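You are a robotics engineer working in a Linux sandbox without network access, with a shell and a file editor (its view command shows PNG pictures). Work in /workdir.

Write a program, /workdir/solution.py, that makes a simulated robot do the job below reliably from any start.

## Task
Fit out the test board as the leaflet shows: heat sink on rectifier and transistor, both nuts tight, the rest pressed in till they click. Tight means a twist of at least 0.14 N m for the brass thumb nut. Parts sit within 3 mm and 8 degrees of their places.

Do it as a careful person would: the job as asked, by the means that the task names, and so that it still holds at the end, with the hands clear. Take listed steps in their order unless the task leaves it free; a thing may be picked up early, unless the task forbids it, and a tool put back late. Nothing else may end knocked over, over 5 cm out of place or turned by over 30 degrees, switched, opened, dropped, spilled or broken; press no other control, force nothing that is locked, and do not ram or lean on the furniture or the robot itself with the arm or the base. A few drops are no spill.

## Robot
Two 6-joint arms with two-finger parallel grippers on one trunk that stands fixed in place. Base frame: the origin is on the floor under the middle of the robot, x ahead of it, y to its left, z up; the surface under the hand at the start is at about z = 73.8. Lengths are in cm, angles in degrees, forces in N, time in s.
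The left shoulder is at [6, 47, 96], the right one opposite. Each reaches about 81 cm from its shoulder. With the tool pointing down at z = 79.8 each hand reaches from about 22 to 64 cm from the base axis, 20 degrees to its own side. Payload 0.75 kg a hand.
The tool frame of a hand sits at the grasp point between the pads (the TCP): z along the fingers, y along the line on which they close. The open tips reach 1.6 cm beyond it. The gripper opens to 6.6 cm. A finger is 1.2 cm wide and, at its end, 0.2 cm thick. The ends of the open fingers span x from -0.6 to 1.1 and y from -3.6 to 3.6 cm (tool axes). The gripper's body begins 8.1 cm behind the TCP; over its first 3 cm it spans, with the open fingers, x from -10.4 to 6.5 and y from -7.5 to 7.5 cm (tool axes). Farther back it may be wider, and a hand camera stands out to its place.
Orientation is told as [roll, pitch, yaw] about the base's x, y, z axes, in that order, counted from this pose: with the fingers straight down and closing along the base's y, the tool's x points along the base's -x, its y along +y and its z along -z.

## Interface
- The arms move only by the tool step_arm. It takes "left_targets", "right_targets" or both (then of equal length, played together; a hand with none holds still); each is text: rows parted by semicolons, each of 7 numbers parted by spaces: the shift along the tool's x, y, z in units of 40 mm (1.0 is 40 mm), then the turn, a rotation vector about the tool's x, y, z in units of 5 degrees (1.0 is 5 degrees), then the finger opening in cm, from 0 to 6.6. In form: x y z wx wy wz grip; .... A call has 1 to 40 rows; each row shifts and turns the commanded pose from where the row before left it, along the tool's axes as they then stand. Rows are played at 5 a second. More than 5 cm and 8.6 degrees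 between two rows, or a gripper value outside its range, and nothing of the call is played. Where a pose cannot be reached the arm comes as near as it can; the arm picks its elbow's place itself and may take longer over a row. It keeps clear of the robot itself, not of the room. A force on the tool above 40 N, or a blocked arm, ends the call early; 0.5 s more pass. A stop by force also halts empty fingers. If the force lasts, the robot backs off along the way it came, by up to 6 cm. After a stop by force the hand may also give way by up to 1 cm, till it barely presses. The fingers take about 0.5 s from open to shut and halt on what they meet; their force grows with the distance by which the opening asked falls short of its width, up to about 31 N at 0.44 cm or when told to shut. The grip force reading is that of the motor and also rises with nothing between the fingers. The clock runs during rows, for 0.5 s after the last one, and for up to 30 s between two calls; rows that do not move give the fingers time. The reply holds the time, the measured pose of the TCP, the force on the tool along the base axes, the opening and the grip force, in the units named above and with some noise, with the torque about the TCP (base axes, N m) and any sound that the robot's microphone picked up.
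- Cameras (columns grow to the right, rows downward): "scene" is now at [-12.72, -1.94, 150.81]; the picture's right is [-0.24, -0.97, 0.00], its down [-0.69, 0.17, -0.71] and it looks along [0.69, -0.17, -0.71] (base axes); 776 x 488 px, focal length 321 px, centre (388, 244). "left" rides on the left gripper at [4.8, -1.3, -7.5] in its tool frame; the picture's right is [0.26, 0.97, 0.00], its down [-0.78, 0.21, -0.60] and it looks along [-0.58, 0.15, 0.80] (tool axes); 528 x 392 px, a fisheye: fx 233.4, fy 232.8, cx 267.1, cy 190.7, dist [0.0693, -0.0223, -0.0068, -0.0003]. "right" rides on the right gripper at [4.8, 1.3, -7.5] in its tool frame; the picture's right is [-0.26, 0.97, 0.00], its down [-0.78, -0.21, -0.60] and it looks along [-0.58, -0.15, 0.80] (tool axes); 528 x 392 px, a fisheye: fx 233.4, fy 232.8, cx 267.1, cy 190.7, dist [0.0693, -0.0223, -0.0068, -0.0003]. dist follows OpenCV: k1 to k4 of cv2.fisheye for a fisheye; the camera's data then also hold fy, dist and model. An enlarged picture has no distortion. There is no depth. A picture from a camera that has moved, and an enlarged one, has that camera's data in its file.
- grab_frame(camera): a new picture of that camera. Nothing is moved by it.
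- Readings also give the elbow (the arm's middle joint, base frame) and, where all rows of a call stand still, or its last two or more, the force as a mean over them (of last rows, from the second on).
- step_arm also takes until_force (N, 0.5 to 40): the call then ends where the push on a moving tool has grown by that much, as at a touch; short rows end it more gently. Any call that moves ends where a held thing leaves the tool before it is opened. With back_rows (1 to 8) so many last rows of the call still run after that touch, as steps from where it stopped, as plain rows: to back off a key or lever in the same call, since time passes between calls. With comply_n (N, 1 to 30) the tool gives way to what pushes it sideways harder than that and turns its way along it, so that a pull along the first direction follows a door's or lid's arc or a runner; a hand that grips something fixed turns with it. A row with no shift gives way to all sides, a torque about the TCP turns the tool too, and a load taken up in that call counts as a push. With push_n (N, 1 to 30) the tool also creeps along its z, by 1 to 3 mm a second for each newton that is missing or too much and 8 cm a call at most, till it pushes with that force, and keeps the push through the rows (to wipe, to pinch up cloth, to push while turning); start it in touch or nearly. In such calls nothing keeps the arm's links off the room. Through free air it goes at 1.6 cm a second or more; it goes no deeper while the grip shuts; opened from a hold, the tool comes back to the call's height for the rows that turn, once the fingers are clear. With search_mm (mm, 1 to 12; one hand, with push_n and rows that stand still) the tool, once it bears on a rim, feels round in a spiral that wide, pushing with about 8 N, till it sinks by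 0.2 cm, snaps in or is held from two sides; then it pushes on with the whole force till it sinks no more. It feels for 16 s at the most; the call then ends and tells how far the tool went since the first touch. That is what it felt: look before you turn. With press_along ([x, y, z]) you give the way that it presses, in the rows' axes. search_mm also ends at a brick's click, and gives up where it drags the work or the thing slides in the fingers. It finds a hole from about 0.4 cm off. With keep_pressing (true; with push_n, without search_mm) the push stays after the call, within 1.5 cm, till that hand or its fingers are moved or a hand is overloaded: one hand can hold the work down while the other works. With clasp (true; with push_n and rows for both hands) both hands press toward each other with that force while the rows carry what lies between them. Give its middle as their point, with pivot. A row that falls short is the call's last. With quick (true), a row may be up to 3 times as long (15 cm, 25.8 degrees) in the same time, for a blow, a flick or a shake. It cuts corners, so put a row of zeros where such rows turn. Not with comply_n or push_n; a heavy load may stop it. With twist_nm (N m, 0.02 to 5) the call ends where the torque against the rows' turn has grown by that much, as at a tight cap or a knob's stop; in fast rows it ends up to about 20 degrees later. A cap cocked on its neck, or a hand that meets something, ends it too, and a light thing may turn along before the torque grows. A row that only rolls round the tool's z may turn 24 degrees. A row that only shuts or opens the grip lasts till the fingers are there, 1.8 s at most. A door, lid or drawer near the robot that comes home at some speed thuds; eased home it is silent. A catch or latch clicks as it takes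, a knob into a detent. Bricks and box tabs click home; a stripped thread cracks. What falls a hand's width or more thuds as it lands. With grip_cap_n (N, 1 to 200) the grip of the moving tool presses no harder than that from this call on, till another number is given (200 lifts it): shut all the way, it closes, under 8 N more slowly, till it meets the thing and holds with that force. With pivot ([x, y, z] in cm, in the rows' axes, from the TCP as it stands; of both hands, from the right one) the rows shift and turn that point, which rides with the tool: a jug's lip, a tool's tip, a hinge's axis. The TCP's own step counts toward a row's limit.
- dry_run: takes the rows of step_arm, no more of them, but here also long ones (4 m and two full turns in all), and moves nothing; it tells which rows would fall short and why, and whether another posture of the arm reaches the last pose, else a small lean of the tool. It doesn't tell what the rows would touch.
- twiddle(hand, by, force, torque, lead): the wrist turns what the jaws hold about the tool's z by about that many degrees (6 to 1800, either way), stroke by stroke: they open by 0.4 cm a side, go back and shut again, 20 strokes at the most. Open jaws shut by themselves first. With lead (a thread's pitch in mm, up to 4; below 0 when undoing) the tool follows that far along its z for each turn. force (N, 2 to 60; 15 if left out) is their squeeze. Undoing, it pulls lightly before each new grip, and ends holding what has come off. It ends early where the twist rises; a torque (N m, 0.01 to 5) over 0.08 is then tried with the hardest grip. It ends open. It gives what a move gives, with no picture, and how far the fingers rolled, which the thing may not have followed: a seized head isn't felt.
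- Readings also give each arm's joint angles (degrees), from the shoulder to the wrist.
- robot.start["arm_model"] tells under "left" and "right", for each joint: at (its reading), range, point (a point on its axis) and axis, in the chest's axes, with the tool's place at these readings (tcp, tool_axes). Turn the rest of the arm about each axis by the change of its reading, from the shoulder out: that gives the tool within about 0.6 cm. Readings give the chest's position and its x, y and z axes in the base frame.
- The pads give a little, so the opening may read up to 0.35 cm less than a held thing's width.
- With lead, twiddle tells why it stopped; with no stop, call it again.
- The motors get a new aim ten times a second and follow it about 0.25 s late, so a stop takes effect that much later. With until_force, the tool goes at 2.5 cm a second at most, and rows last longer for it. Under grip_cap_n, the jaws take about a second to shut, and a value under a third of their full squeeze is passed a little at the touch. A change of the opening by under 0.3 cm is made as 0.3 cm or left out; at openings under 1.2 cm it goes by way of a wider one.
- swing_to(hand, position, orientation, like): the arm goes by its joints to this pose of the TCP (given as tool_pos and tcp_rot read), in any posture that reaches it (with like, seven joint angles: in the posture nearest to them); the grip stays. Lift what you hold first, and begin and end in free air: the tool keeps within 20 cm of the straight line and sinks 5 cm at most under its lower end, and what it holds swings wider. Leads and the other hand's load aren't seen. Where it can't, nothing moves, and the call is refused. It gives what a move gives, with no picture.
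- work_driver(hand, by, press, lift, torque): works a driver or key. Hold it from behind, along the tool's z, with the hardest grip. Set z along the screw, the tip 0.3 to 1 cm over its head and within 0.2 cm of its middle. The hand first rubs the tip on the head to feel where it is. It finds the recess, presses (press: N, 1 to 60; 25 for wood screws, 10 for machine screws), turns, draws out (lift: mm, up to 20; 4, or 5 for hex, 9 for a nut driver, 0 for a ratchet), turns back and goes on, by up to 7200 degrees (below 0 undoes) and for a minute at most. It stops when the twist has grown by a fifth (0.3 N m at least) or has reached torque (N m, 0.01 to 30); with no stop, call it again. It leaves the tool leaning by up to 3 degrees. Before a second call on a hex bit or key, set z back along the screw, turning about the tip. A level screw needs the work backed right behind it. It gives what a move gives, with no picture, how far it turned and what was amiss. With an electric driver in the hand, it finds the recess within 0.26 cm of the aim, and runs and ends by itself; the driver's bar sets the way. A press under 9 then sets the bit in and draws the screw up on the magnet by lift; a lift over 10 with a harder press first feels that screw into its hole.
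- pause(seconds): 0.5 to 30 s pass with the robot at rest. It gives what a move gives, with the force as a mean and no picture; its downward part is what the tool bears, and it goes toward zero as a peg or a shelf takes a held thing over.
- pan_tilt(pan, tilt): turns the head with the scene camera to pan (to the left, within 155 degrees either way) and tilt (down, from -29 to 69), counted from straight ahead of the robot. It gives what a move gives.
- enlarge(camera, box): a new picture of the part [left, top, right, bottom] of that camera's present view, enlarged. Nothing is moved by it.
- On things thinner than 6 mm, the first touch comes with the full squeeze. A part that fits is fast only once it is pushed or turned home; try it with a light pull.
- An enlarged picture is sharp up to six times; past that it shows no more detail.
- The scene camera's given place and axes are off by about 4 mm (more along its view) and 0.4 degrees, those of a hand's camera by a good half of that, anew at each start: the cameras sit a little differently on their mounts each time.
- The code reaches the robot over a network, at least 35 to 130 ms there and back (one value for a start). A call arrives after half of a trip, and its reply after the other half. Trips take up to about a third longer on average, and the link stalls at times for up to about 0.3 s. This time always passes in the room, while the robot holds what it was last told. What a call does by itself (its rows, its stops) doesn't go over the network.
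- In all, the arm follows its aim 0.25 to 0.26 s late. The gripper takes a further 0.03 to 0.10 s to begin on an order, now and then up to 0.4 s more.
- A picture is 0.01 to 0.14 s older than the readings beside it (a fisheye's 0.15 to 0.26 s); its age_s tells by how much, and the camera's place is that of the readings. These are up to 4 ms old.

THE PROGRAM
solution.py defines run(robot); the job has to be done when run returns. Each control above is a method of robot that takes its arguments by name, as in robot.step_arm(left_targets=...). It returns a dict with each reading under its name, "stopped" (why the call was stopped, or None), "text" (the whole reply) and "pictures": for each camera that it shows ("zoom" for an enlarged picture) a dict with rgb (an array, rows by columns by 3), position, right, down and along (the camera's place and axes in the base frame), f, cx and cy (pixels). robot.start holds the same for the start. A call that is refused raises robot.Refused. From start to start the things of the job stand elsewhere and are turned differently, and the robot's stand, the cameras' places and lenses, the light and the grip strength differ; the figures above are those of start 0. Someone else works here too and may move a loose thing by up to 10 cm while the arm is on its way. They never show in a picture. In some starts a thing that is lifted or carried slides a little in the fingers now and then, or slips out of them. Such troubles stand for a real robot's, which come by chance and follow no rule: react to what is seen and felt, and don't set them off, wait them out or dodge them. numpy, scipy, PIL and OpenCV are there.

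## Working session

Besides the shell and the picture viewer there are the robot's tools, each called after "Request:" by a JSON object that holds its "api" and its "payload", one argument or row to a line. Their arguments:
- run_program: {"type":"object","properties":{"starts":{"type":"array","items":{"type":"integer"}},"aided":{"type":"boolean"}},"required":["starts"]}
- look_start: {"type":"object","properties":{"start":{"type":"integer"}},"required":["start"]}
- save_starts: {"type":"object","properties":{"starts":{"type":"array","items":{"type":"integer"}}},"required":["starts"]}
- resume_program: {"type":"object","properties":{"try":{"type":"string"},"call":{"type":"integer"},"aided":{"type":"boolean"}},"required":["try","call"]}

Start 0 reads:
clock: 0.0
left_tool_pos: [35.07, 22.71, 104.71]
left_tcp_rot: [0.8, 1.0, -0.1]
left_ft_force: [1.0, 0.1, -0.3]
left_moment: [0.01, 0.0, 0.0]
left_width: 6.6
left_grasp_force: 0.2
left_joint angles: [39.9, 4.6, 0.0, 86.9, 0.1, 89.9, 39.7]
left_elbow: [12.4, 41.69, 125.4]
right_tool_pos: [34.6, -6.52, 98.52]
right_tcp_rot: [-1.1, 0.8, 0.3]
right_ft_force: [-0.5, 0.7, 0.3]
right_moment: [0.01, 0.04, 0.02]
right_width: 6.6
right_grasp_force: 0.1
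right_joint angles: [54.8, 29.7, 0.0, 61.4, 0.0, 90.2, 54.4]
right_elbow: [17.61, -30.6, 119.09]
chest position: [-0.0, -0.01, 96.0]
chest axes: [[1.0, -0.0002, 0.0], [0.0002, 1.0, 0.0], [0.0, 0.0, 1.0]]
head pan, tilt: [-13.7, 45.0]
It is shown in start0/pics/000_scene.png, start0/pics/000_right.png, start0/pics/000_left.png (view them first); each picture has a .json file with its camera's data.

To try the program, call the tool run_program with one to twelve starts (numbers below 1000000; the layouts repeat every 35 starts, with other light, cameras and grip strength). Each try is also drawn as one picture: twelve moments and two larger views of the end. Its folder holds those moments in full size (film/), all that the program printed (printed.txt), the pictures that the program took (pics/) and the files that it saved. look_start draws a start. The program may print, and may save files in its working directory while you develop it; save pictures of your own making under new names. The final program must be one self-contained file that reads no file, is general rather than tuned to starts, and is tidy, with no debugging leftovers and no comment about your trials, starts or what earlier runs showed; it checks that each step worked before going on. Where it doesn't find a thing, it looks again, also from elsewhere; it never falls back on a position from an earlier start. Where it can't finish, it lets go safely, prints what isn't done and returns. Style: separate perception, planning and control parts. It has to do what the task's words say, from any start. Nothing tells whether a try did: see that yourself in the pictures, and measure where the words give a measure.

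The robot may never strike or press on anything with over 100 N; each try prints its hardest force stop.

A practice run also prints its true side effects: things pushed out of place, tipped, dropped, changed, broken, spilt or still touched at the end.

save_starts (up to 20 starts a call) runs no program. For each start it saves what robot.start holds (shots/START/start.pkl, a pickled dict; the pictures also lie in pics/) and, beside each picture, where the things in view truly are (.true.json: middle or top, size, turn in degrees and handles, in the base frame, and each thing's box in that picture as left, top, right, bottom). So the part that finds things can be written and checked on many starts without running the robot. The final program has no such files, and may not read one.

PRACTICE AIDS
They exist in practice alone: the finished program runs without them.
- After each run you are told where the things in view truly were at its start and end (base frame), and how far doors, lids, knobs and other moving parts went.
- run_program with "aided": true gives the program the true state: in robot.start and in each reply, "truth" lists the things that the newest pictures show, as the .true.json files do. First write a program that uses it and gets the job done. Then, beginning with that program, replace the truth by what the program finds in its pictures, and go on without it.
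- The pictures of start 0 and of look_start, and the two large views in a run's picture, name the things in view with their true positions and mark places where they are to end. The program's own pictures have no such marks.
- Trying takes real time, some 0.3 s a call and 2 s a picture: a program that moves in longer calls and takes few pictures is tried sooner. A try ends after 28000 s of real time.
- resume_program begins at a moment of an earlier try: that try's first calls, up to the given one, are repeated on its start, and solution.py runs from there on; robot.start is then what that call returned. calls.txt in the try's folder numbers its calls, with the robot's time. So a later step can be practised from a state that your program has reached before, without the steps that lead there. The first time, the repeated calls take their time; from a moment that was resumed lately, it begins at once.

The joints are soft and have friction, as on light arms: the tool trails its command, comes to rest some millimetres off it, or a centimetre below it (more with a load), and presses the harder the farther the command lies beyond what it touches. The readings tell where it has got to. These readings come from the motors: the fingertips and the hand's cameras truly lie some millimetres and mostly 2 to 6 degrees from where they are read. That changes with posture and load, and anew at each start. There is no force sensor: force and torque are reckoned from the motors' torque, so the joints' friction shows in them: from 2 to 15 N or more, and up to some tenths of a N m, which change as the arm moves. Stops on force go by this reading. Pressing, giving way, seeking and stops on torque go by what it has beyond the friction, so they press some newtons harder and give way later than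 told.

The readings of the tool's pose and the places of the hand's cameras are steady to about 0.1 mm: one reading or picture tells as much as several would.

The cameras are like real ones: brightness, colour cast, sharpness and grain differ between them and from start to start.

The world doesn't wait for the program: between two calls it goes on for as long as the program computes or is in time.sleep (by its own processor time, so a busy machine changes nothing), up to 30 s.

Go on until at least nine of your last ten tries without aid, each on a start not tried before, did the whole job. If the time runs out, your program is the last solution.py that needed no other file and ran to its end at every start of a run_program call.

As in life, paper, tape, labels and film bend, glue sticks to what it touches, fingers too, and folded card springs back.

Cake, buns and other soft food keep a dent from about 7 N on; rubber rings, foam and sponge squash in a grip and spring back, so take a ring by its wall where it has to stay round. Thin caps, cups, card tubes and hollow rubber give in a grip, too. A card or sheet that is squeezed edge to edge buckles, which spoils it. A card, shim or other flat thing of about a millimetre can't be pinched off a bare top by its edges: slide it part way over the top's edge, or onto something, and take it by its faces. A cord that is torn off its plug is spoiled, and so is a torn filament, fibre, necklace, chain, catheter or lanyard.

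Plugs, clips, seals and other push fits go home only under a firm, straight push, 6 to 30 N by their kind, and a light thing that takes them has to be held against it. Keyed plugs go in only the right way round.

```bash
cd /workdir; ls -laR . | head -50; cat start0/pics/*.json; nproc; free -g; python3 -c "import cv2, scipy, numpy; print(cv2.__version__, scipy.__version__, numpy.__version__)"; pip list 2>/dev/null
```

```text
.:
total 16
drwxr-xr-x  4 agent agent 4096 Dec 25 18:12 .
drwxr-xr-x 22 root  root  4096 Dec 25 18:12 ..
drwxr-xr-x  2 agent agent 4096 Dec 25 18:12 pics
drwxr-xr-x  3 agent agent 4096 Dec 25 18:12 start0

./pics:
total 8
drwxr-xr-x 2 agent agent 4096 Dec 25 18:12 .
drwxr-xr-x 4 agent agent 4096 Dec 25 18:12 ..

./start0:
total 12
drwxr-xr-x 3 agent agent 4096 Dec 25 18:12 .
drwxr-xr-x 4 agent agent 4096 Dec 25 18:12 ..
drwxr-xr-x 2 agent agent 4096 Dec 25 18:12 pics

./start0/pics:
total 1332
drwxr-xr-x 2 agent agent   4096 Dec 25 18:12 .
drwxr-xr-x 3 agent agent   4096 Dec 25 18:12 ..
-rw-r--r-- 1 agent agent    271 Jan  1  1970 000_left.json
-rw-r--r-- 1 agent agent 330816 Jan  1  1970 000_left.png
-rw-r--r-- 1 agent agent    273 Jan  1  1970 000_right.json
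-rw-r--r-- 1 agent agent 321377 Jan  1  1970 000_right.png
-rw-r--r-- 1 agent agent    198 Jan  1  1970 000_scene.json
-rw-r--r-- 1 agent agent 684592 Jan  1  1970 000_scene.png
{"position": [30.48, 21.34, 112.39], "right": [-0.2517, 0.9676, 0.0168], "down": [0.7865, 0.1945, 0.5862], "along": [0.564, 0.1608, -0.81], "f": 233.4, "cx": 267.1, "cy": 190.7, "fy": 232.8, "dist": [0.0693, -0.0223, -0.0068, -0.0003], "model": "fisheye", "age_s": 0.199}{"position": [29.82, -5.2, 106.1], "right": [0.2518, 0.9676, -0.0221], "down": [0.7844, -0.1907, 0.5903], "along": [0.5668, -0.166, -0.8069], "f": 233.4, "cx": 267.1, "cy": 190.7, "fy": 232.8, "dist": [0.0693, -0.0223, -0.0068, -0.0003], "model": "fisheye", "age_s": 0.216}{"position": [-12.72, -1.94, 150.81], "right": [-0.2365, -0.9716, 0.0], "down": [-0.6876, 0.1674, -0.7065], "along": [0.6865, -0.1671, -0.7077], "f": 320.7, "cx": 388.0, "cy": 244.0, "age_s": 0.036}2
               total        used        free      shared  buff/cache   available
Mem:               3           0           3           0           0           3
Swap:              0           0           0
4.12.0 1.16.1 2.3.5
```

View /workdir/start0/pics/000_scene.png

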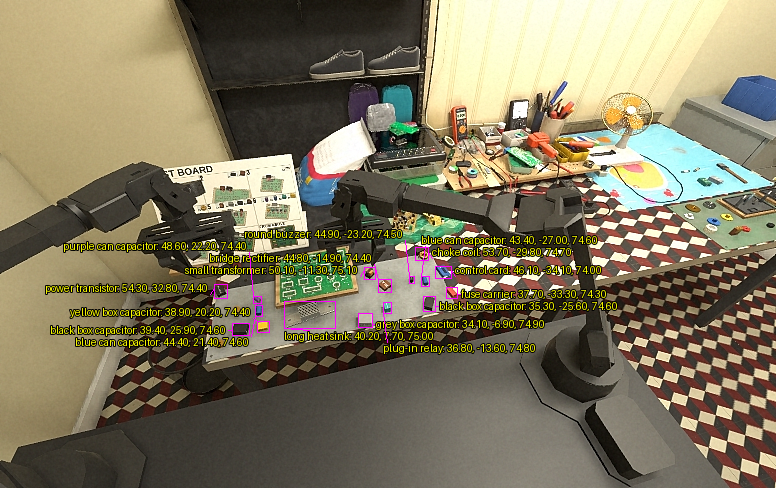

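View /workdir/start0/pics/000_right.png

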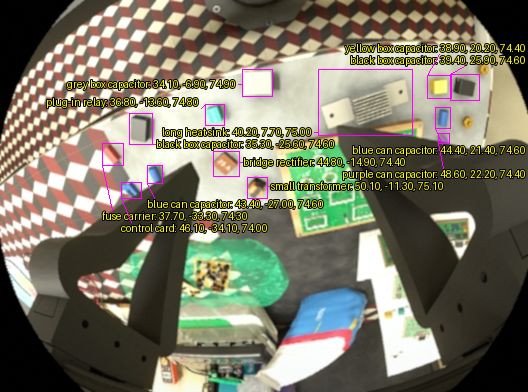

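View /workdir/start0/pics/000_left.png

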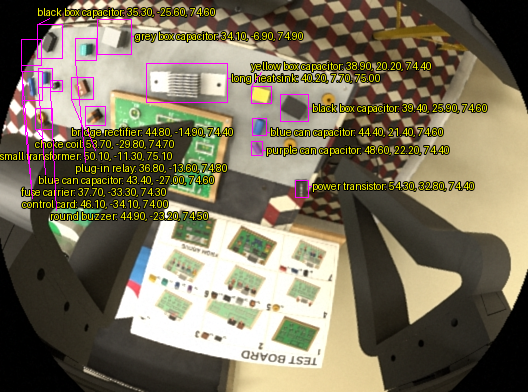

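Request:
{"api": "save_starts", "payload": {
  "starts": [0,1,2,3,4,5,6,7,8,9,10,11,12,13,14,15,16,17,18,19]
}}

```text
shots/0: start.pkl, pics/000_scene.true.json, pics/000_right.true.json, pics/000_left.true.json
shots/1: start.pkl, pics/000_scene.true.json, pics/000_right.true.json, pics/000_left.true.json
shots/2: start.pkl, pics/000_scene.true.json, pics/000_right.true.json, pics/000_left.true.json
shots/3: start.pkl, pics/000_scene.true.json, pics/000_right.true.json, pics/000_left.true.json
shots/4: start.pkl, pics/000_scene.true.json, pics/000_right.true.json, pics/000_left.true.json
shots/5: start.pkl, pics/000_scene.true.json, pics/000_right.true.json, pics/000_left.true.json
shots/6: start.pkl, pics/000_scene.true.json, pics/000_right.true.json, pics/000_left.true.json
shots/7: start.pkl, pics/000_scene.true.json, pics/000_right.true.json, pics/000_left.true.json
shots/8: start.pkl, pics/000_scene.true.json, pics/000_right.true.json, pics/000_left.true.json
shots/9: start.pkl, pics/000_scene.true.json, pics/000_right.true.json, pics/000_left.true.json
shots/10: start.pkl, pics/000_scene.true.json, pics/000_right.true.json, pics/000_left.true.json
shots/11: start.pkl, pics/000_scene.true.json, pics/000_right.true.json, pics/000_left.true.json
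shots/12: start.pkl, pics/000_scene.true.json, pics/000_right.true.json, pics/000_left.true.json
shots/13: start.pkl, pics/000_scene.true.json, pics/000_right.true.json, pics/000_left.true.json
shots/14: start.pkl, pics/000_scene.true.json, pics/000_right.true.json, pics/000_left.true.json
shots/15: start.pkl, pics/000_scene.true.json, pics/000_right.true.json, pics/000_left.true.json
shots/16: start.pkl, pics/000_scene.true.json, pics/000_right.true.json, pics/000_left.true.json
shots/17: start.pkl, pics/000_scene.true.json, pics/000_right.true.json, pics/000_left.true.json
shots/18: start.pkl, pics/000_scene.true.json, pics/000_right.true.json, pics/000_left.true.json
shots/19: start.pkl, pics/000_scene.true.json, pics/000_right.true.json, pics/000_left.true.json
```

Request:
{"api": "look_start", "payload": {
  "start": 1
}}

```text
clock: 0.0
left_tool_pos: [26.44, 11.87, 106.76]
left_tcp_rot: [1.0, 0.6, -0.2]
left_ft_force: [0.6, -0.3, -0.2]
left_moment: [0.0, -0.01, 0.0]
left_width: 6.6
left_grasp_force: 0.1
left_joint angles: [59.8, 10.2, 0.0, 75.5, 0.1, 95.6, 59.5]
left_elbow: [11.6, 37.41, 124.5]
right_tool_pos: [31.29, -16.45, 108.2]
right_tcp_rot: [-0.9, 0.7, 0.2]
right_ft_force: [0.0, -0.7, 0.1]
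right_moment: [-0.05, -0.01, -0.01]
right_width: 6.6
right_grasp_force: 0.1
right_joint angles: [50.4, 8.3, 0.0, 75.3, 0.0, 97.5, 50.1]
right_elbow: [12.49, -39.1, 124.81]
chest position: [0.01, -0.01, 95.99]
chest axes: [[1.0, -0.0002, 0.0], [0.0002, 1.0, 0.0], [0.0, 0.0, 1.0]]
head pan, tilt: [-8.1, 43.8]
pictures: runs/002_start1/pics/000_scene.png, runs/002_start1/pics/000_right.png, runs/002_start1/pics/000_left.png
```

```bash
cd /workdir; cat shots/0/pics/000_scene.true.json; echo; python3 -c "
import pickle
d=pickle.load(open('shots/0/start.pkl','rb'))
for k,v in d.items():
    if k=='pictures':
        for c,p in v.items(): print(c,{a:(b if a!='rgb' else b.shape) for a,b in p.items()})
    else: print(k,repr(v))
"
```

```text
{"time_s": 0.0, "things": [{"name": "bridge rectifier", "centre": [44.8, -14.9, 74.4], "size": [2.8, 2.8, 1.2], "yaw": 29.0, "tilt": 0, "foot_top_z": [73.8, 75.0], "box": [378, 279, 391, 292]}, {"name": "power transistor", "centre": [54.3, 32.8, 74.4], "size": [3.6, 2.4, 1.2], "yaw": -159.0, "tilt": 0, "foot_top_z": [73.8, 75.0], "box": [214, 284, 227, 298]}, {"name": "long heat sink", "centre": [40.2, 7.7, 75.0], "size": [13.4, 3.6, 2.5], "yaw": -81.0, "tilt": 0, "foot_top_z": [73.8, 76.3], "box": [284, 301, 335, 328]}, {"name": "choke coil", "centre": [53.7, -29.8, 74.7], "size": [3.2, 2.0, 3.8], "yaw": -70.0, "tilt": 95, "foot_top_z": [73.5, 75.9], "box": [415, 247, 428, 260]}, {"name": "black box capacitor", "centre": [35.3, -25.6, 74.6], "size": [3.6, 1.6, 2.6], "yaw": -30.0, "tilt": 90, "foot_top_z": [73.8, 75.4], "box": [423, 296, 435, 311]}, {"name": "black box capacitor", "centre": [39.4, 25.9, 74.6], "size": [3.6, 1.6, 2.6], "yaw": 79.0, "tilt": 90, "foot_top_z": [73.8, 75.4], "box": [232, 323, 249, 335]}, {"name": "grey box capacitor",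 "centre": [34.1, -6.9, 74.9], "size": [3.6, 2.2, 3.0], "yaw": -103.0, "tilt": 90, "foot_top_z": [73.8, 76.0], "box": [358, 313, 372, 327]}, {"name": "small transformer", "centre": [50.1, -11.3, 75.1], "size": [2.4, 2.2, 2.6], "yaw": 130.0, "tilt": 0, "foot_top_z": [73.8, 76.4], "box": [364, 267, 375, 279]}, {"name": "yellow box capacitor", "centre": [38.9, 20.2, 74.4], "size": [2.6, 1.3, 2.1], "yaw": -89.0, "tilt": 90, "foot_top_z": [73.8, 75.1], "box": [257, 321, 269, 332]}, {"name": "plug-in relay", "centre": [36.8, -13.6, 74.8], "size": [2.1, 1.7, 2.0], "yaw": -180.0, "tilt": 0, "foot_top_z": [73.8, 75.8], "box": [383, 302, 391, 313]}, {"name": "blue can capacitor", "centre": [44.4, 21.4, 74.6], "size": [1.6, 1.6, 2.6], "yaw": 177.0, "tilt": 90, "foot_top_z": [73.8, 75.4], "box": [255, 305, 262, 316]}, {"name": "blue can capacitor", "centre": [43.4, -27.0, 74.6], "size": [1.6, 1.6, 2.6], "yaw": 176.0, "tilt": 90, "foot_top_z": [73.8, 75.4], "box": [421, 276, 429, 286]}, {"name": "purple can capacitor", "centre": [48.6, 22.2, 74.4], "size": [1.3, 1.3, 2.1], "yaw": 43.0, "tilt": 90, "foot_top_z": [73.8, 75.1], "box": [253, 296, 261, 303]}, {"name": "fuse carrier", "centre": [37.7, -33.3, 74.3], "size": [3.0, 1.2, 1.8], "yaw": 17.0, "tilt": 101, "foot_top_z": [73.5, 75.2], "box": [446, 287, 457, 298]}, {"name": "control card", "centre": [46.1, -34.1, 74.0], "size": [4.4, 1.0, 3.4], "yaw": 10.0, "tilt": 106, "foot_top_z": [73.1, 75.0], "box": [435, 266, 451, 278]}, {"name": "round buzzer", "centre": [44.9, -23.2, 74.5], "size": [1.5, 1.5, 1.5], "yaw": -141.0, "tilt": 0, "foot_top_z": [73.8, 75.3], "box": [409, 276, 414, 283]}]}
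stopped None
text 'clock: 0.0\nleft_tool_pos: [35.07, 22.71, 104.71]\nleft_tcp_rot: [0.8, 1.0, -0.1]\nleft_ft_force: [1.0, 0.1, -0.3]\nleft_moment: [0.01, 0.0, 0.0]\nleft_width: 6.6\nleft_grasp_force: 0.2\nleft_joint angles: [39.9, 4.6, 0.0, 86.9, 0.1, 89.9, 39.7]\nleft_elbow: [12.4, 41.69, 125.4]\nright_tool_pos: [34.6, -6.52, 98.52]\nright_tcp_rot: [-1.1, 0.8, 0.3]\nright_ft_force: [-0.5, 0.7, 0.3]\nright_moment: [0.01, 0.04, 0.02]\nright_width: 6.6\nright_grasp_force: 0.1\nright_joint angles: [54.8, 29.7, 0.0, 61.4, 0.0, 90.2, 54.4]\nright_elbow: [17.61, -30.6, 119.09]\nchest position: [-0.0, -0.01, 96.0]\nchest axes: [[1.0, -0.0002, 0.0], [0.0002, 1.0, 0.0], [0.0, 0.0, 1.0]]\nhead pan, tilt: [-13.7, 45.0]'
clock 0.0
left_tool_pos [35.07, 22.71, 104.71]
left_tcp_rot [0.8, 1.0, -0.1]
left_ft_force [1.0, 0.1, -0.3]
left_moment [0.01, 0.0, 0.0]
left_width 6.6
left_grasp_force 0.2
left_joint angles [39.9, 4.6, 0.0, 86.9, 0.1, 89.9, 39.7]
left_elbow [12.4, 41.69, 125.4]
right_tool_pos [34.6, -6.52, 98.52]
right_tcp_rot [-1.1, 0.8, 0.3]
right_ft_force [-0.5, 0.7, 0.3]
right_moment [0.01, 0.04, 0.02]
right_width 6.6
right_grasp_force 0.1
right_joint angles [54.8, 29.7, 0.0, 61.4, 0.0, 90.2, 54.4]
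right_elbow [17.61, -30.6, 119.09]
chest position [-0.0, -0.01, 96.0]
chest axes [[1.0, -0.0002, 0.0], [0.0002, 1.0, 0.0], [0.0, 0.0, 1.0]]
head pan, tilt [-13.7, 45.0]
scene {'position': array([-12.72,  -1.94, 150.81]), 'right': array([-0.2365, -0.9716,  0.    ]), 'down': array([-0.6876,  0.1674, -0.7065]), 'along': array([ 0.6865, -0.1671, -0.7077]), 'f': 320.7, 'cx': 388.0, 'cy': 244.0, 'age_s': 0.036, 'rgb': (488, 776, 3)}
right {'position': array([ 29.82,  -5.2 , 106.1 ]), 'right': array([ 0.2518,  0.9676, -0.0221]), 'down': array([ 0.7844, -0.1907,  0.5903]), 'along': array([ 0.5668, -0.166 , -0.8069]), 'f': 233.4, 'cx': 267.1, 'cy': 190.7, 'fy': 232.8, 'dist': array([ 0.0693, -0.0223, -0.0068, -0.0003]), 'model': 'fisheye', 'age_s': 0.216, 'rgb': (392, 528, 3)}
left {'position': array([ 30.48,  21.34, 112.39]), 'right': array([-0.2517,  0.9676,  0.0168]), 'down': array([0.7865, 0.1945, 0.5862]), 'along': array([ 0.564 ,  0.1608, -0.81  ]), 'f': 233.4, 'cx': 267.1, 'cy': 190.7, 'fy': 232.8, 'dist': array([ 0.0693, -0.0223, -0.0068, -0.0003]), 'model': 'fisheye', 'age_s': 0.199, 'rgb': (392, 528, 3)}
arm_model {'left': {'at': [39.86, 4.56, 0.0, 86.87, 0.08, 89.89, 39.67], 'range': [[-175.0, 175.0], [-104.0, 70.0], [0.0, 0.0], [2.0, 178.0], [-175.0, 175.0], [-105.0, 126.0], [-175.0, 175.0]], 'point': [[6.0, 47.0, -4.8], [6.0, 47.0, 0.0], [6.0, 47.0, 0.0], [12.39, 41.67, 29.43], [27.74, 28.85, 28.93], [35.41, 22.44, 28.68], [35.22, 22.59, 18.21]], 'axis': [[0.0, 0.0, -1.0], [0.6409, 0.7676, 0.0], [0.0, 0.0, 0.0], [0.6409, 0.7676, 0.0], [-0.7674, 0.6407, 0.0249], [0.6409, 0.7676, -0.0014], [0.0185, -0.0137, 0.9997]], 'slides': [False, False, False, False, False, False, False], 'tcp': [35.05, 22.72, 8.71], 'tool_axes': [[-0.9998, 0.0024, 0.0177], [0.0026, 0.9999, 0.0136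], [-0.0177, 0.0137, -0.9998]]}, 'right': {'at': [54.76, 29.71, 0.0, 61.45, 0.04, 90.22, 54.36], 'range': [[-175.0, 175.0], [-104.0, 70.0], [0.0, 0.0], [2.0, 178.0], [-175.0, 175.0], [-105.0, 126.0], [-175.0, 175.0]], 'point': [[6.0, -47.0, -4.8], [6.0, -47.0, 0.0], [6.0, -47.0, 0.0], [17.56, -30.63, 23.11], [29.1, -14.3, 22.7], [34.87, -6.14, 22.5], [34.72, -6.34, 12.03]], 'axis': [[0.0, 0.0, 1.0], [-0.8167, 0.577, 0.0], [0.0, 0.0, 0.0], [-0.8167, 0.577, 0.0], [0.5769, 0.8165, -0.0202], [-0.8167, 0.5771, 0.0007], [-0.0144, -0.0191, -0.9997]], 'slides': [False, False, False, False, False, False, False], 'tcp': [34.59, -6.52, 2.53], 'tool_axes': [[-0.9999, -0.006, 0.0137], [-0.0063, 0.9998, -0.019], [-0.0136, -0.0191, -0.9997]]}}
```

View /workdir/runs/002_start1/pics/000_scene.png

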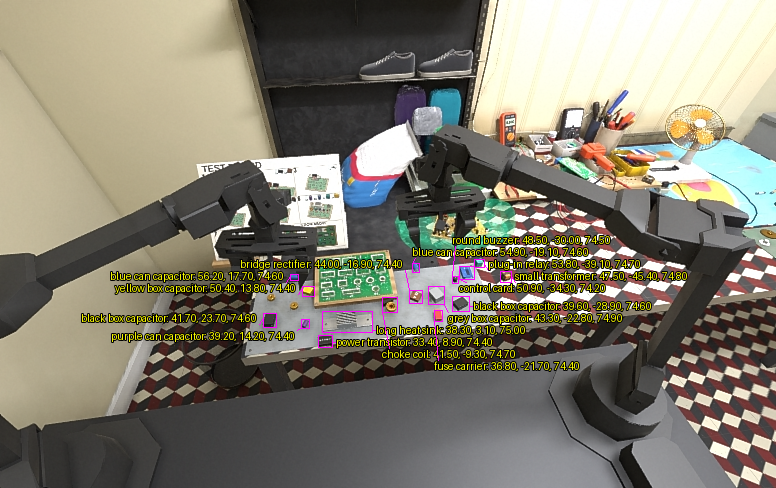

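```bash
cd /workdir; python3 -c "
import json,pickle
for s in range(20):
    names={}
    for c in ['scene','left','right']:
        d=json.load(open(f'shots/{s}/pics/000_{c}.true.json'))
        for t in d['things']:
            names[(t['name'],tuple(t['centre']))]=t
    d=pickle.load(open(f'shots/{s}/start.pkl','rb'))
    print('start',s,len(names), d['pictures']['scene']['position'], d['pictures']['scene']['f'], d['head pan, tilt'], d['chest position'],d['left_tool_pos'],d['right_tool_pos'])
    if s<6:
      for k,t in sorted(names.items()):
        print('   ',t['name'],t['centre'],t['size'],t['yaw'],t['tilt'],t['foot_top_z'],[ (a,b) for a,b in t.items() if a not in ('name','centre','size','yaw','tilt','foot_top_z','box')])
"
```

```text
start 0 16 [-12.72  -1.94 150.81] 320.7 [-13.7, 45.0] [-0.0, -0.01, 96.0] [35.07, 22.71, 104.71] [34.6, -6.52, 98.52]
    black box capacitor [35.3, -25.6, 74.6] [3.6, 1.6, 2.6] -30.0 90 [73.8, 75.4] []
    black box capacitor [39.4, 25.9, 74.6] [3.6, 1.6, 2.6] 79.0 90 [73.8, 75.4] []
    blue can capacitor [43.4, -27.0, 74.6] [1.6, 1.6, 2.6] 176.0 90 [73.8, 75.4] []
    blue can capacitor [44.4, 21.4, 74.6] [1.6, 1.6, 2.6] 177.0 90 [73.8, 75.4] []
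    bridge rectifier [44.8, -14.9, 74.4] [2.8, 2.8, 1.2] 29.0 0 [73.8, 75.0] []
    choke coil [53.7, -29.8, 74.7] [3.2, 2.0, 3.8] -70.0 95 [73.5, 75.9] []
    control card [46.1, -34.1, 74.0] [4.4, 1.0, 3.4] 10.0 106 [73.1, 75.0] []
    fuse carrier [37.7, -33.3, 74.3] [3.0, 1.2, 1.8] 17.0 101 [73.5, 75.2] []
    grey box capacitor [34.1, -6.9, 74.9] [3.6, 2.2, 3.0] -103.0 90 [73.8, 76.0] []
    long heat sink [40.2, 7.7, 75.0] [13.4, 3.6, 2.5] -81.0 0 [73.8, 76.3] []
    plug-in relay [36.8, -13.6, 74.8] [2.1, 1.7, 2.0] -180.0 0 [73.8, 75.8] []
    power transistor [54.3, 32.8, 74.4] [3.6, 2.4, 1.2] -159.0 0 [73.8, 75.0] []
    purple can capacitor [48.6, 22.2, 74.4] [1.3, 1.3, 2.1] 43.0 90 [73.8, 75.1] []
    round buzzer [44.9, -23.2, 74.5] [1.5, 1.5, 1.5] -141.0 0 [73.8, 75.3] []
    small transformer [50.1, -11.3, 75.1] [2.4, 2.2, 2.6] 130.0 0 [73.8, 76.4] []
    yellow box capacitor [38.9, 20.2, 74.4] [2.6, 1.3, 2.1] -89.0 90 [73.8, 75.1] []
start 1 16 [-12.47  -1.17 150.99] 331.8 [-8.1, 43.8] [0.01, -0.01, 95.99] [26.44, 11.87, 106.76] [31.29, -16.45, 108.2]
    black box capacitor [39.6, -28.9, 74.6] [3.6, 1.6, 2.6] -67.0 90 [73.8, 75.4] []
    black box capacitor [41.7, 23.7, 74.6] [3.6, 1.6, 2.6] 173.0 90 [73.8, 75.4] []
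    blue can capacitor [54.9, -19.1, 74.6] [1.6, 1.6, 2.6] -172.0 90 [73.8, 75.4] []
    blue can capacitor [56.2, 17.7, 74.6] [1.6, 1.6, 2.6] 75.0 90 [73.8, 75.4] []
    bridge rectifier [44.0, -16.9, 74.4] [2.8, 2.8, 1.2] 145.0 0 [73.8, 75.0] []
    choke coil [41.5, -9.3, 74.7] [3.2, 2.0, 3.8] -67.0 95 [73.5, 75.9] []
    control card [50.9, -34.3, 74.2] [4.4, 1.0, 3.4] -2.0 97 [73.5, 74.9] []
    fuse carrier [36.8, -21.7, 74.4] [3.0, 1.2, 1.8] -7.0 90 [73.8, 75.0] []
    grey box capacitor [43.3, -22.8, 74.9] [3.6, 2.2, 3.0] -157.0 90 [73.8, 76.0] []
    long heat sink [38.3, 3.1, 75.0] [13.4, 3.6, 2.5] -91.0 0 [73.8, 76.3] []
    plug-in relay [53.8, -39.1, 74.7] [2.1, 1.7, 2.0] -82.0 8 [73.5, 75.8] []
    power transistor [33.4, 8.9, 74.4] [3.6, 2.4, 1.2] -89.0 0 [73.8, 75.0] []
    purple can capacitor [39.2, 14.2, 74.4] [1.3, 1.3, 2.1] 157.0 90 [73.8, 75.1] []
    round buzzer [48.5, -30.0, 74.5] [1.5, 1.5, 1.5] 154.0 0 [73.8, 75.3] []
    small transformer [47.5, -45.4, 74.8] [2.4, 2.2, 2.6] 101.0 0 [73.5, 76.1] []
    yellow box capacitor [50.4, 13.8, 74.4] [2.6, 1.3, 2.1] 61.0 90 [73.8, 75.1] []
start 2 16 [-1.2890e+01  1.3000e-01  1.5016e+02] 308.3 [0.9, 49.7] [-0.0, 0.0, 95.99] [34.09, 24.18, 102.45] [34.06, -8.97, 103.14]
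    black box capacitor [45.0, -9.3, 74.6] [3.6, 1.6, 2.6] -147.0 90 [73.8, 75.4] []
    black box capacitor [50.1, 19.1, 74.6] [3.6, 1.6, 2.6] -174.0 90 [73.8, 75.4] []
    blue can capacitor [44.8, 19.9, 74.6] [1.6, 1.6, 2.6] 113.0 90 [73.8, 75.4] []
    blue can capacitor [51.5, -46.6, 74.3] [1.6, 1.6, 2.6] -150.0 90 [73.5, 75.1] []
    brass thumb nut [40.2, 21.2, 74.4] [2.1, 2.1, 1.2] -153.0 0 [73.8, 75.0] []
    bridge rectifier [53.3, -15.2, 74.4] [2.8, 2.8, 1.2] -22.0 0 [73.8, 75.0] []
    choke coil [46.9, -29.6, 74.7] [3.2, 2.0, 3.8] 81.0 95 [73.5, 75.9] []
    control card [48.6, -22.4, 74.2] [4.4, 1.0, 3.4] -1.0 97 [73.5, 74.9] []
    fuse carrier [44.0, -37.8, 74.4] [3.0, 1.2, 1.8] 123.0 90 [73.8, 75.0] []
    grey box capacitor [39.4, -20.2, 74.9] [3.6, 2.2, 3.0] 69.0 90 [73.8, 76.0] []
    long heat sink [43.4, 1.7, 75.0] [13.4, 3.6, 2.5] -92.0 0 [73.8, 76.3] []
    plug-in relay [62.1, -18.6, 74.8] [2.1, 1.7, 2.0] -44.0 0 [73.8, 75.8] []
    power transistor [56.1, 18.7, 74.4] [3.6, 2.4, 1.2] 55.0 0 [73.8, 75.0] []
    purple can capacitor [44.9, 25.1, 74.4] [1.3, 1.3, 2.1] 133.0 90 [73.8, 75.1] []
    small transformer [55.8, -40.9, 74.8] [2.4, 2.2, 2.6] 51.0 0 [73.5, 76.1] []
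    yellow box capacitor [47.7, 12.7, 74.4] [2.6, 1.3, 2.1] 16.0 90 [73.8, 75.1] []
start 3 16 [-12.71   0.38 150.46] 389.0 [2.7, 47.6] [-0.02, 0.01, 95.99] [35.02, 22.79, 104.24] [28.35, -5.12, 104.93]
    black box capacitor [39.8, 30.7, 74.6] [3.6, 1.6, 2.6] -126.0 90 [73.8, 75.4] []
    black box capacitor [49.6, -4.0, 74.6] [3.6, 1.6, 2.6] -28.0 90 [73.8, 75.4] []
    blue can capacitor [40.1, -19.1, 74.6] [1.6, 1.6, 2.6] 110.0 90 [73.8, 75.4] []
    blue can capacitor [41.9, -0.3, 74.6] [1.6, 1.6, 2.6] -12.0 90 [73.8, 75.4] []
    bridge rectifier [46.6, -24.2, 74.4] [2.8, 2.8, 1.2] 81.0 0 [73.8, 75.0] []
    choke coil [55.1, -12.3, 74.7] [3.2, 2.0, 3.8] -55.0 95 [73.5, 75.9] []
    control card [47.4, -14.7, 74.2] [4.4, 1.0, 3.4] 13.0 97 [73.5, 74.9] []
    fuse carrier [33.4, -5.5, 74.4] [3.0, 1.2, 1.8] 76.0 90 [73.8, 75.0] []
    grey box capacitor [56.5, -25.1, 74.8] [3.6, 2.2, 3.0] -2.0 90 [73.5, 76.0] []
    long heat sink [39.1, 10.0, 75.0] [13.4, 3.6, 2.5] -87.0 0 [73.8, 76.3] []
    plug-in relay [42.8, -8.5, 74.8] [2.1, 1.7, 2.0] -18.0 0 [73.8, 75.8] []
    power transistor [45.9, 34.0, 74.4] [3.6, 2.4, 1.2] -15.0 0 [73.8, 75.0] []
    purple can capacitor [35.0, 23.8, 74.4] [1.3, 1.3, 2.1] -38.0 90 [73.8, 75.1] []
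    round buzzer [57.3, -17.7, 74.4] [1.5, 1.5, 1.5] -84.0 13 [73.5, 75.3] []
    small transformer [56.9, -4.4, 75.1] [2.4, 2.2, 2.6] 98.0 0 [73.8, 76.4] []
    yellow box capacitor [34.2, 8.7, 74.4] [2.6, 1.3, 2.1] 114.0 90 [73.8, 75.1] []
start 4 16 [-14.33  -1.79 148.74] 327.7 [-15.7, 61.0] [-0.01, 0.03, 96.0] [32.28, 14.45, 106.22] [27.94, -7.31, 107.45]
    black box capacitor [39.8, -32.4, 74.6] [3.6, 1.6, 2.6] 48.0 90 [73.8, 75.4] []
    black box capacitor [42.5, 32.8, 74.6] [3.6, 1.6, 2.6] 69.0 90 [73.8, 75.4] []
    blue can capacitor [35.6, -7.0, 74.6] [1.6, 1.6, 2.6] 52.0 90 [73.8, 75.4] []
    blue can capacitor [40.6, -8.8, 74.6] [1.6, 1.6, 2.6] -110.0 90 [73.8, 75.4] []
    bridge rectifier [53.4, -21.8, 74.4] [2.8, 2.8, 1.2] -138.0 0 [73.8, 75.0] []
    choke coil [54.6, -28.5, 74.7] [3.2, 2.0, 3.8] -17.0 95 [73.5, 75.9] []
    control card [46.0, -33.7, 74.1] [4.4, 1.0, 3.4] 108.0 95 [73.3, 75.0] []
    fuse carrier [45.0, -22.5, 74.4] [3.0, 1.2, 1.8] -170.0 90 [73.8, 75.0] []
    grey box capacitor [49.8, -15.2, 74.9] [3.6, 2.2, 3.0] 178.0 90 [73.8, 76.0] []
    long heat sink [41.6, 2.1, 75.0] [13.4, 3.6, 2.5] -85.0 0 [73.8, 76.3] []
    plug-in relay [40.9, -12.7, 74.8] [2.1, 1.7, 2.0] -96.0 0 [73.8, 75.8] []
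    power transistor [49.4, 30.9, 74.4] [3.6, 2.4, 1.2] -62.0 0 [73.8, 75.0] []
    purple can capacitor [38.1, 27.2, 74.4] [1.3, 1.3, 2.1] -14.0 90 [73.8, 75.1] []
    round buzzer [44.6, -10.0, 74.5] [1.5, 1.5, 1.5] -96.0 0 [73.8, 75.3] []
    small transformer [54.8, -34.6, 74.8] [2.4, 2.2, 2.6] 165.0 0 [73.5, 76.1] []
    yellow box capacitor [37.2, 11.9, 74.4] [2.6, 1.3, 2.1] 26.0 90 [73.8, 75.1] []
start 5 16 [-13.23  -2.39 150.21] 299.5 [-17.7, 49.3] [0.01, -0.01, 96.0] [37.08, 19.28, 101.3] [32.89, -12.71, 105.16]
    black box capacitor [29.1, 24.7, 74.6] [3.6, 1.6, 2.6] 100.0 90 [73.8, 75.4] []
    black box capacitor [31.0, -23.7, 74.6] [3.6, 1.6, 2.6] -122.0 90 [73.8, 75.4] []
    blue can capacitor [36.5, 25.0, 74.6] [1.6, 1.6, 2.6] -171.0 90 [73.8, 75.4] []
    blue can capacitor [46.0, -36.8, 74.4] [1.6, 1.6, 2.6] 48.0 82 [73.3, 75.6] []
    bridge rectifier [24.1, -13.5, 74.4] [2.8, 2.8, 1.2] -30.0 0 [73.8, 75.0] []
    choke coil [30.3, -31.6, 74.7] [3.2, 2.0, 3.8] 165.0 95 [73.5, 75.9] []
    control card [31.2, -11.3, 74.2] [4.4, 1.0, 3.4] 32.0 97 [73.5, 74.9] []
    fuse carrier [28.4, -43.8, 74.1] [3.0, 1.2, 1.8] -121.0 90 [73.5, 74.7] []
    grey box capacitor [24.6, -33.2, 74.9] [3.6, 2.2, 3.0] 129.0 90 [73.8, 76.0] []
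    long heat sink [27.9, -2.0, 75.0] [13.4, 3.6, 2.5] 48.0 0 [73.8, 76.3] []
    plug-in relay [43.6, -19.1, 74.8] [2.1, 1.7, 2.0] -103.0 0 [73.8, 75.8] []
    power transistor [36.0, 14.8, 74.4] [3.6, 2.4, 1.2] -96.0 0 [73.8, 75.0] []
    purple can capacitor [31.8, 17.6, 74.4] [1.3, 1.3, 2.1] -34.0 90 [73.8, 75.1] []
    round buzzer [36.0, -38.7, 74.4] [1.5, 1.5, 1.5] -15.0 14 [73.5, 75.4] []
    small transformer [33.4, -44.5, 74.8] [2.4, 2.2, 2.6] -2.0 0 [73.5, 76.1] []
    yellow box capacitor [41.1, 15.4, 74.4] [2.6, 1.3, 2.1] 78.0 90 [73.8, 75.1] []
start 6 16 [-13.84  -2.23 149.38] 333.6 [-18.0, 55.6] [-0.01, 0.0, 96.0] [38.22, 16.8, 96.17] [33.71, -10.44, 103.92]
start 7 16 [-14.7    1.79 148.41] 342.4 [16.6, 63.9] [0.02, -0.01, 96.01] [38.06, 44.75, 101.57] [35.04, -0.41, 95.94]
start 8 16 [-13.91  -1.63 149.12] 388.0 [-13.5, 57.7] [0.0, -0.0, 96.0] [34.32, 8.15, 102.62] [37.26, -18.68, 100.46]
start 9 16 [-12.73  -2.58 151.11] 354.7 [-18.0, 43.0] [-0.0, -0.01, 95.99] [31.82, 15.52, 103.09] [27.49, -8.99, 106.39]
start 10 16 [-14.35  -0.75 148.53] 387.9 [-6.7, 62.8] [-0.01, -0.0, 96.02] [28.29, 5.68, 104.59] [37.82, -29.0, 98.67]
start 11 16 [-12.58  -0.95 150.73] 297.0 [-6.6, 45.6] [-0.01, 0.02, 96.0] [36.76, 19.77, 99.03] [34.44, -7.27, 96.08]
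start 12 16 [-12.83  -1.6  150.5 ] 356.7 [-11.5, 47.2] [0.02, 0.0, 96.01] [31.57, 16.04, 107.63] [39.1, -14.27, 96.11]
start 13 16 [-14.57  -1.27 148.41] 294.6 [-11.7, 63.9] [-0.01, -0.0, 96.01] [27.23, 9.79, 106.92] [32.25, -14.45, 99.63]
start 14 16 [-1.4090e+01 -1.0000e-02  1.4872e+02] 370.8 [-0.1, 61.1] [-0.03, -0.0, 96.0] [37.94, 17.47, 99.29] [26.74, -10.98, 106.63]
start 15 16 [-12.25  -1.44 151.49] 392.4 [-9.7, 40.4] [-0.02, -0.01, 96.0] [43.7, 27.75, 100.21] [33.1, -12.16, 101.97]
start 16 16 [-13.11  -1.13 149.96] 313.0 [-8.5, 51.1] [0.0, -0.03, 96.0] [37.03, 36.13, 100.53] [34.99, -2.39, 95.96]
start 17 16 [-12.92   0.83 150.17] 381.6 [6.0, 49.6] [-0.01, 0.01, 96.0] [31.01, 17.22, 105.85] [34.35, -7.59, 99.07]
start 18 16 [-12.74   1.75 150.69] 361.2 [12.4, 45.9] [0.0, -0.02, 96.0] [31.78, 15.57, 102.7] [27.43, -9.2, 107.34]
start 19 16 [-1.4040e+01 -1.0000e-02  1.4878e+02] 310.3 [-0.1, 60.6] [-0.01, -0.0, 96.01] [35.32, 22.42, 105.16] [34.29, -7.9, 100.0]
```

```bash
cd /workdir; cat > solution.py <<'EOF'
import numpy as np
from PIL import Image
def run(robot):
    print(dir(robot))
    r = robot.step_arm(left_targets="0 0.9 -0.3 0 0 0 6.6;"*6+"0 0 0 0 0 0 6.6", right_targets="0 -1.1 -0.4 0 0 0 6.6;"*6+"0 0 0 0 0 0 6.6")
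    print(r['text']); print(r.keys(), r['pictures'].keys())
    r = robot.grab_frame(camera='scene')
    print(r['text'])
    for box in ([150,140,330,270],[260,250,390,340],[190,270,300,350],[350,240,480,340], [160,150,240,215],[230,150,310,215],[160,200,240,265],[230,200,310,265]):
        r = robot.enlarge(camera='scene', box=box)
        print(r['text'], {k:v if k!='rgb' else v.shape for k,v in r['pictures']['zoom'].items()})
EOF
```

```text
(no output)
```

Request:
{"api": "run_program", "payload": {
  "starts": [0],
  "aided": true
}}

```text
start 0: the program ran to its end; ended at 3 s after 10 calls; force stops 0; side effects: none; picture: runs/003_start0/film.png
truly, at the start (base frame, cm): bridge rectifier middle [44.8, -14.9, 74.4], turned 29.0 degrees; power transistor middle [54.3, 32.8, 74.4], turned -159.0 degrees; long heat sink middle [40.2, 7.7, 75.0], turned -81.0 degrees; choke coil middle [53.7, -29.8, 74.7], turned -70.0 degrees; black box capacitor middle [35.3, -25.6, 74.6], turned -30.0 degrees; black box capacitor middle [39.4, 25.9, 74.6], turned 79.0 degrees; grey box capacitor middle [34.1, -6.9, 74.9], turned -103.0 degrees; small transformer middle [50.1, -11.3, 75.1], turned 130.0 degrees; yellow box capacitor middle [38.9, 20.2, 74.4], turned -89.0 degrees; plug-in relay middle [36.8, -13.6, 74.8], turned -180.0 degrees; blue can capacitor middle [44.4, 21.4, 74.6], turned 177.0 degrees; blue can capacitor middle [43.4, -27.0, 74.6], turned 176.0 degrees; purple can capacitor middle [48.6, 22.2, 74.4], turned 43.0 degrees; fuse carrier middle [37.7, -33.3, 74.3], turned 17.0 degrees; control card middle [46.1, -34.1, 74.0], turned 10.0 degrees; round buzzer middle [44.9, -23.2, 74.5], turned -141.0 degrees
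truly, at the end (base frame, cm): bridge rectifier middle [44.8, -14.9, 74.4], turned 29.0 degrees; power transistor middle [54.3, 32.8, 74.4], turned -159.0 degrees; long heat sink middle [40.2, 7.7, 75.0], turned -81.0 degrees; choke coil middle [53.7, -29.8, 74.7], turned -70.0 degrees; black box capacitor middle [35.3, -25.6, 74.6], turned -30.0 degrees; black box capacitor middle [39.4, 25.9, 74.6], turned 79.0 degrees; grey box capacitor middle [34.1, -6.9, 74.9], turned -103.0 degrees; small transformer middle [50.1, -11.3, 75.1], turned 130.0 degrees; yellow box capacitor middle [38.9, 20.2, 74.4], turned -89.0 degrees; plug-in relay middle [36.8, -13.6, 74.8], turned -180.0 degrees; blue can capacitor middle [44.4, 21.4, 74.6], turned 177.0 degrees; blue can capacitor middle [43.4, -27.0, 74.6], turned 176.0 degrees; purple can capacitor middle [48.6, 22.2, 74.4], turned 43.0 degrees; fuse carrier middle [37.7, -33.3, 74.3], turned 17.0 degrees; control card middle [46.1, -34.1, 74.0], turned 10.0 degrees; round buzzer middle [44.9, -23.2, 74.5], turned -141.0 degrees
hest axes', 'head pan, tilt', 'truth', 'pictures']) dict_keys([])
taken
3.75 times; it has an f, cx and cy of its own {'position': array([-12.72,  -1.95, 150.81]), 'right': array([-0.2363, -0.9717,  0.    ]), 'down': array([-0.6877,  0.1672, -0.7065]), 'along': array([ 0.6865, -0.167 , -0.7077]), 'f': 1203.8, 'cx': 943.6, 'cy': 390.4, 'age_s': 0.053, 'rgb': (488, 776, 3)}
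5.42 times; it has an f, cx and cy of its own {'position': array([-12.72,  -1.95, 150.81]), 'right': array([-0.2363, -0.9717,  0.    ]), 'down': array([-0.6877,  0.1672, -0.7065]), 'along': array([ 0.6865, -0.167 , -0.7077]), 'f': 1738.8, 'cx': 729.6, 'cy': -32.5, 'age_s': 0.037, 'rgb': (488, 776, 3)}
6.10 times; it has an f, cx and cy of its own {'position': array([-12.72,  -1.95, 150.81]), 'right': array([-0.2363, -0.9717,  0.    ]), 'down': array([-0.6877,  0.1672, -0.7065]), 'along': array([ 0.6865, -0.167 , -0.7077]), 'f': 1956.1, 'cx': 1260.3, 'cy': -158.6, 'age_s': 0.044, 'rgb': (488, 776, 3)}
4.88 times; it has an f, cx and cy of its own {'position': array([-12.72,  -1.95, 150.81]), 'right': array([-0.2363, -0.9717,  0.    ]), 'down': array([-0.6877,  0.1672, -0.7065]), 'along': array([ 0.6865, -0.167 , -0.7077]), 'f': 1564.9, 'cx': 256.2, 'cy': 19.5, 'age_s': 0.051, 'rgb': (488, 776, 3)}
7.51 times; it has an f, cx and cy of its own {'position': array([-12.72,  -1.95, 150.81]), 'right': array([-0.2363, -0.9717,  0.    ]), 'down': array([-0.6877,  0.1672, -0.7065]), 'along': array([ 0.6865, -0.167 , -0.7077]), 'f': 2407.6, 'cx': 1799.4, 'cy': 705.7, 'age_s': 0.048, 'rgb': (488, 776, 3)}
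7.51 times; it has an f, cx and cy of its own {'position': array([-12.72,  -1.95, 150.81]), 'right': array([-0.2363, -0.9717,  0.    ]), 'down': array([-0.6877,  0.1672, -0.7065]), 'along': array([ 0.6865, -0.167 , -0.7077]), 'f': 2407.6, 'cx': 1273.9, 'cy': 705.7, 'age_s': 0.046, 'rgb': (488, 776, 3)}
7.51 times; it has an f, cx and cy of its own {'position': array([-12.72,  -1.95, 150.81]), 'right': array([-0.2363, -0.9717,  0.    ]), 'down': array([-0.6877,  0.1672, -0.7065]), 'along': array([ 0.6865, -0.167 , -0.7077]), 'f': 2407.6, 'cx': 1799.4, 'cy': 330.3, 'age_s': 0.053, 'rgb': (488, 776, 3)}
7.51 times; it has an f, cx and cy of its own {'position': array([-12.72,  -1.95, 150.81]), 'right': array([-0.2363, -0.9717,  0.    ]), 'down': array([-0.6877,  0.1672, -0.7065]), 'along': array([ 0.6865, -0.167 , -0.7077]), 'f': 2407.6, 'cx': 1273.9, 'cy': 330.3, 'age_s': 0.04, 'rgb': (488, 776, 3)}
```

```bash
cd /workdir; ls -R runs/003_start0; cat runs/003_start0/printed.txt | head -40; cat runs/003_start0/calls.txt
```

```text
runs/003_start0:
calls.txt
film
film.png
pics
printed.txt
solution.py

runs/003_start0/film:
00_0s.png
01_0s.png
02_0s.png
03_2s.png
04_2s.png
05_2s.png
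06_2s.png
07_2s.png
08_2s.png
09_3s.png
10_3s.png
11_3s.png

runs/003_start0/pics:
000_left.json
000_left.png
000_right.json
000_right.png
000_scene.json
000_scene.png
002_scene.json
002_scene.png
003_zoom.json
003_zoom.png
004_zoom.json
004_zoom.png
005_zoom.json
005_zoom.png
006_zoom.json
006_zoom.png
007_zoom.json
007_zoom.png
008_zoom.json
008_zoom.png
009_zoom.json
009_zoom.png
010_zoom.json
010_zoom.png
['Refused', '__class__', '__delattr__', '__dict__', '__dir__', '__doc__', '__eq__', '__firstlineno__', '__format__', '__ge__', '__getattr__', '__getattribute__', '__getstate__', '__gt__', '__hash__', '__init__', '__init_subclass__', '__le__', '__lt__', '__module__', '__ne__', '__new__', '__reduce__', '__reduce_ex__', '__repr__', '__setattr__', '__sizeof__', '__static_attributes__', '__str__', '__subclasshook__', '__weakref__', '_answer', '_n', 'start']
clock: 2.0
left_tool_pos: [35.23, 44.27, 111.59]
left_tcp_rot: [0.4, 2.2, 0.0]
left_ft_force: [0.3, 0.0, -3.2]
left_moment: [0.06, -0.06, 0.07]
left_width: 6.6
left_grasp_force: 0.1
left_joint angles: [5.5, -10.2, 0.0, 90.7, -0.2, 101.8, 5.4]
left_elbow: [6.61, 46.9, 126.61]
right_tool_pos: [34.99, -32.58, 108.5]
right_tcp_rot: [-0.4, 1.0, 0.2]
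right_ft_force: [4.9, 3.6, 1.8]
right_moment: [-0.01, -0.1, -0.08]
right_width: 6.6
right_grasp_force: 0.0
right_joint angles: [26.4, -6.0, 0.0, 92.1, 0.1, 94.9, 26.1]
right_elbow: [8.51, -45.81, 126.51]
left joints allow a turn about the tool's z of: [180.0, -170.0]
right joints allow a turn about the tool's z of: [150.0, -200.0]
chest position: [-0.0, -0.01, 96.0]
chest axes: [[1.0, 0.0, 0.0], [0.0, 1.0, 0.0], [0.0, 0.0, 1.0]]
head pan, tilt: [-13.7, 45.0]
dict_keys(['stopped', 'text', 'clock', 'left_tool_pos', 'left_tcp_rot', 'left_ft_force', 'left_moment', 'left_width', 'left_grasp_force', 'left_joint angles', 'left_elbow', 'right_tool_pos', 'right_tcp_rot', 'right_ft_force', 'right_moment', 'right_width', 'right_grasp_force', 'right_joint angles', 'right_elbow', "left joints allow a turn about the tool's z of", "right joints allow a turn about the tool's z of", 'chest position', 'chest axes', 'head pan, tilt', 'truth', 'pictures']) dict_keys([])
taken
3.75 times; it has an f, cx and cy of its own {'position': array([-12.72,  -1.95, 150.81]), 'right': array([-0.2363, -0.9717,  0.    ]), 'down': array([-0.6877,  0.1672, -0.7065]), 'along': array([ 0.6865, -0.167 , -0.7077]), 'f': 1203.8, 'cx': 943.6, 'cy': 390.4, 'age_s': 0.053, 'rgb': (488, 776, 3)}
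5.42 times; it has an f, cx and cy of its own {'position': array([-12.72,  -1.95, 150.81]), 'right': array([-0.2363, -0.9717,  0.    ]), 'down': array([-0.6877,  0.1672, -0.7065]), 'along': array([ 0.6865, -0.167 , -0.7077]), 'f': 1738.8, 'cx': 729.6, 'cy': -32.5, 'age_s': 0.037, 'rgb': (488, 776, 3)}
6.10 times; it has an f, cx and cy of its own {'position': array([-12.72,  -1.95, 150.81]), 'right': array([-0.2363, -0.9717,  0.    ]), 'down': array([-0.6877,  0.1672, -0.7065]), 'along': array([ 0.6865, -0.167 , -0.7077]), 'f': 1956.1, 'cx': 1260.3, 'cy': -158.6, 'age_s': 0.044, 'rgb': (488, 776, 3)}
4.88 times; it has an f, cx and cy of its own {'position': array([-12.72,  -1.95, 150.81]), 'right': array([-0.2363, -0.9717,  0.    ]), 'down': array([-0.6877,  0.1672, -0.7065]), 'along': array([ 0.6865, -0.167 , -0.7077]), 'f': 1564.9, 'cx': 256.2, 'cy': 19.5, 'age_s': 0.051, 'rgb': (488, 776, 3)}
7.51 times; it has an f, cx and cy of its own {'position': array([-12.72,  -1.95, 150.81]), 'right': array([-0.2363, -0.9717,  0.    ]), 'down': array([-0.6877,  0.1672, -0.7065]), 'along': array([ 0.6865, -0.167 , -0.7077]), 'f': 2407.6, 'cx': 1799.4, 'cy': 705.7, 'age_s': 0.048, 'rgb': (488, 776, 3)}
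7.51 times; it has an f, cx and cy of its own {'position': array([-12.72,  -1.95, 150.81]), 'right': array([-0.2363, -0.9717,  0.    ]), 'down': array([-0.6877,  0.1672, -0.7065]), 'along': array([ 0.6865, -0.167 , -0.7077]), 'f': 2407.6, 'cx': 1273.9, 'cy': 705.7, 'age_s': 0.046, 'rgb': (488, 776, 3)}
7.51 times; it has an f, cx and cy of its own {'position': array([-12.72,  -1.95, 150.81]), 'right': array([-0.2363, -0.9717,  0.    ]), 'down': array([-0.6877,  0.1672, -0.7065]), 'along': array([ 0.6865, -0.167 , -0.7077]), 'f': 2407.6, 'cx': 1799.4, 'cy': 330.3, 'age_s': 0.053, 'rgb': (488, 776, 3)}
7.51 times; it has an f, cx and cy of its own {'position': array([-12.72,  -1.95, 150.81]), 'right': array([-0.2363, -0.9717,  0.    ]), 'down': array([-0.6877,  0.1672, -0.7065]), 'along': array([ 0.6865, -0.167 , -0.7077]), 'f': 2407.6, 'cx': 1273.9, 'cy': 330.3, 'age_s': 0.04, 'rgb': (488, 776, 3)}
1 2.0 s step_arm
2 2.1 s grab_frame
3 2.2 s enlarge
4 2.4 s enlarge
5 2.5 s enlarge
6 2.7 s enlarge
7 2.8 s enlarge
8 2.9 s enlarge
9 3.1 s enlarge
10 3.2 s enlarge
```

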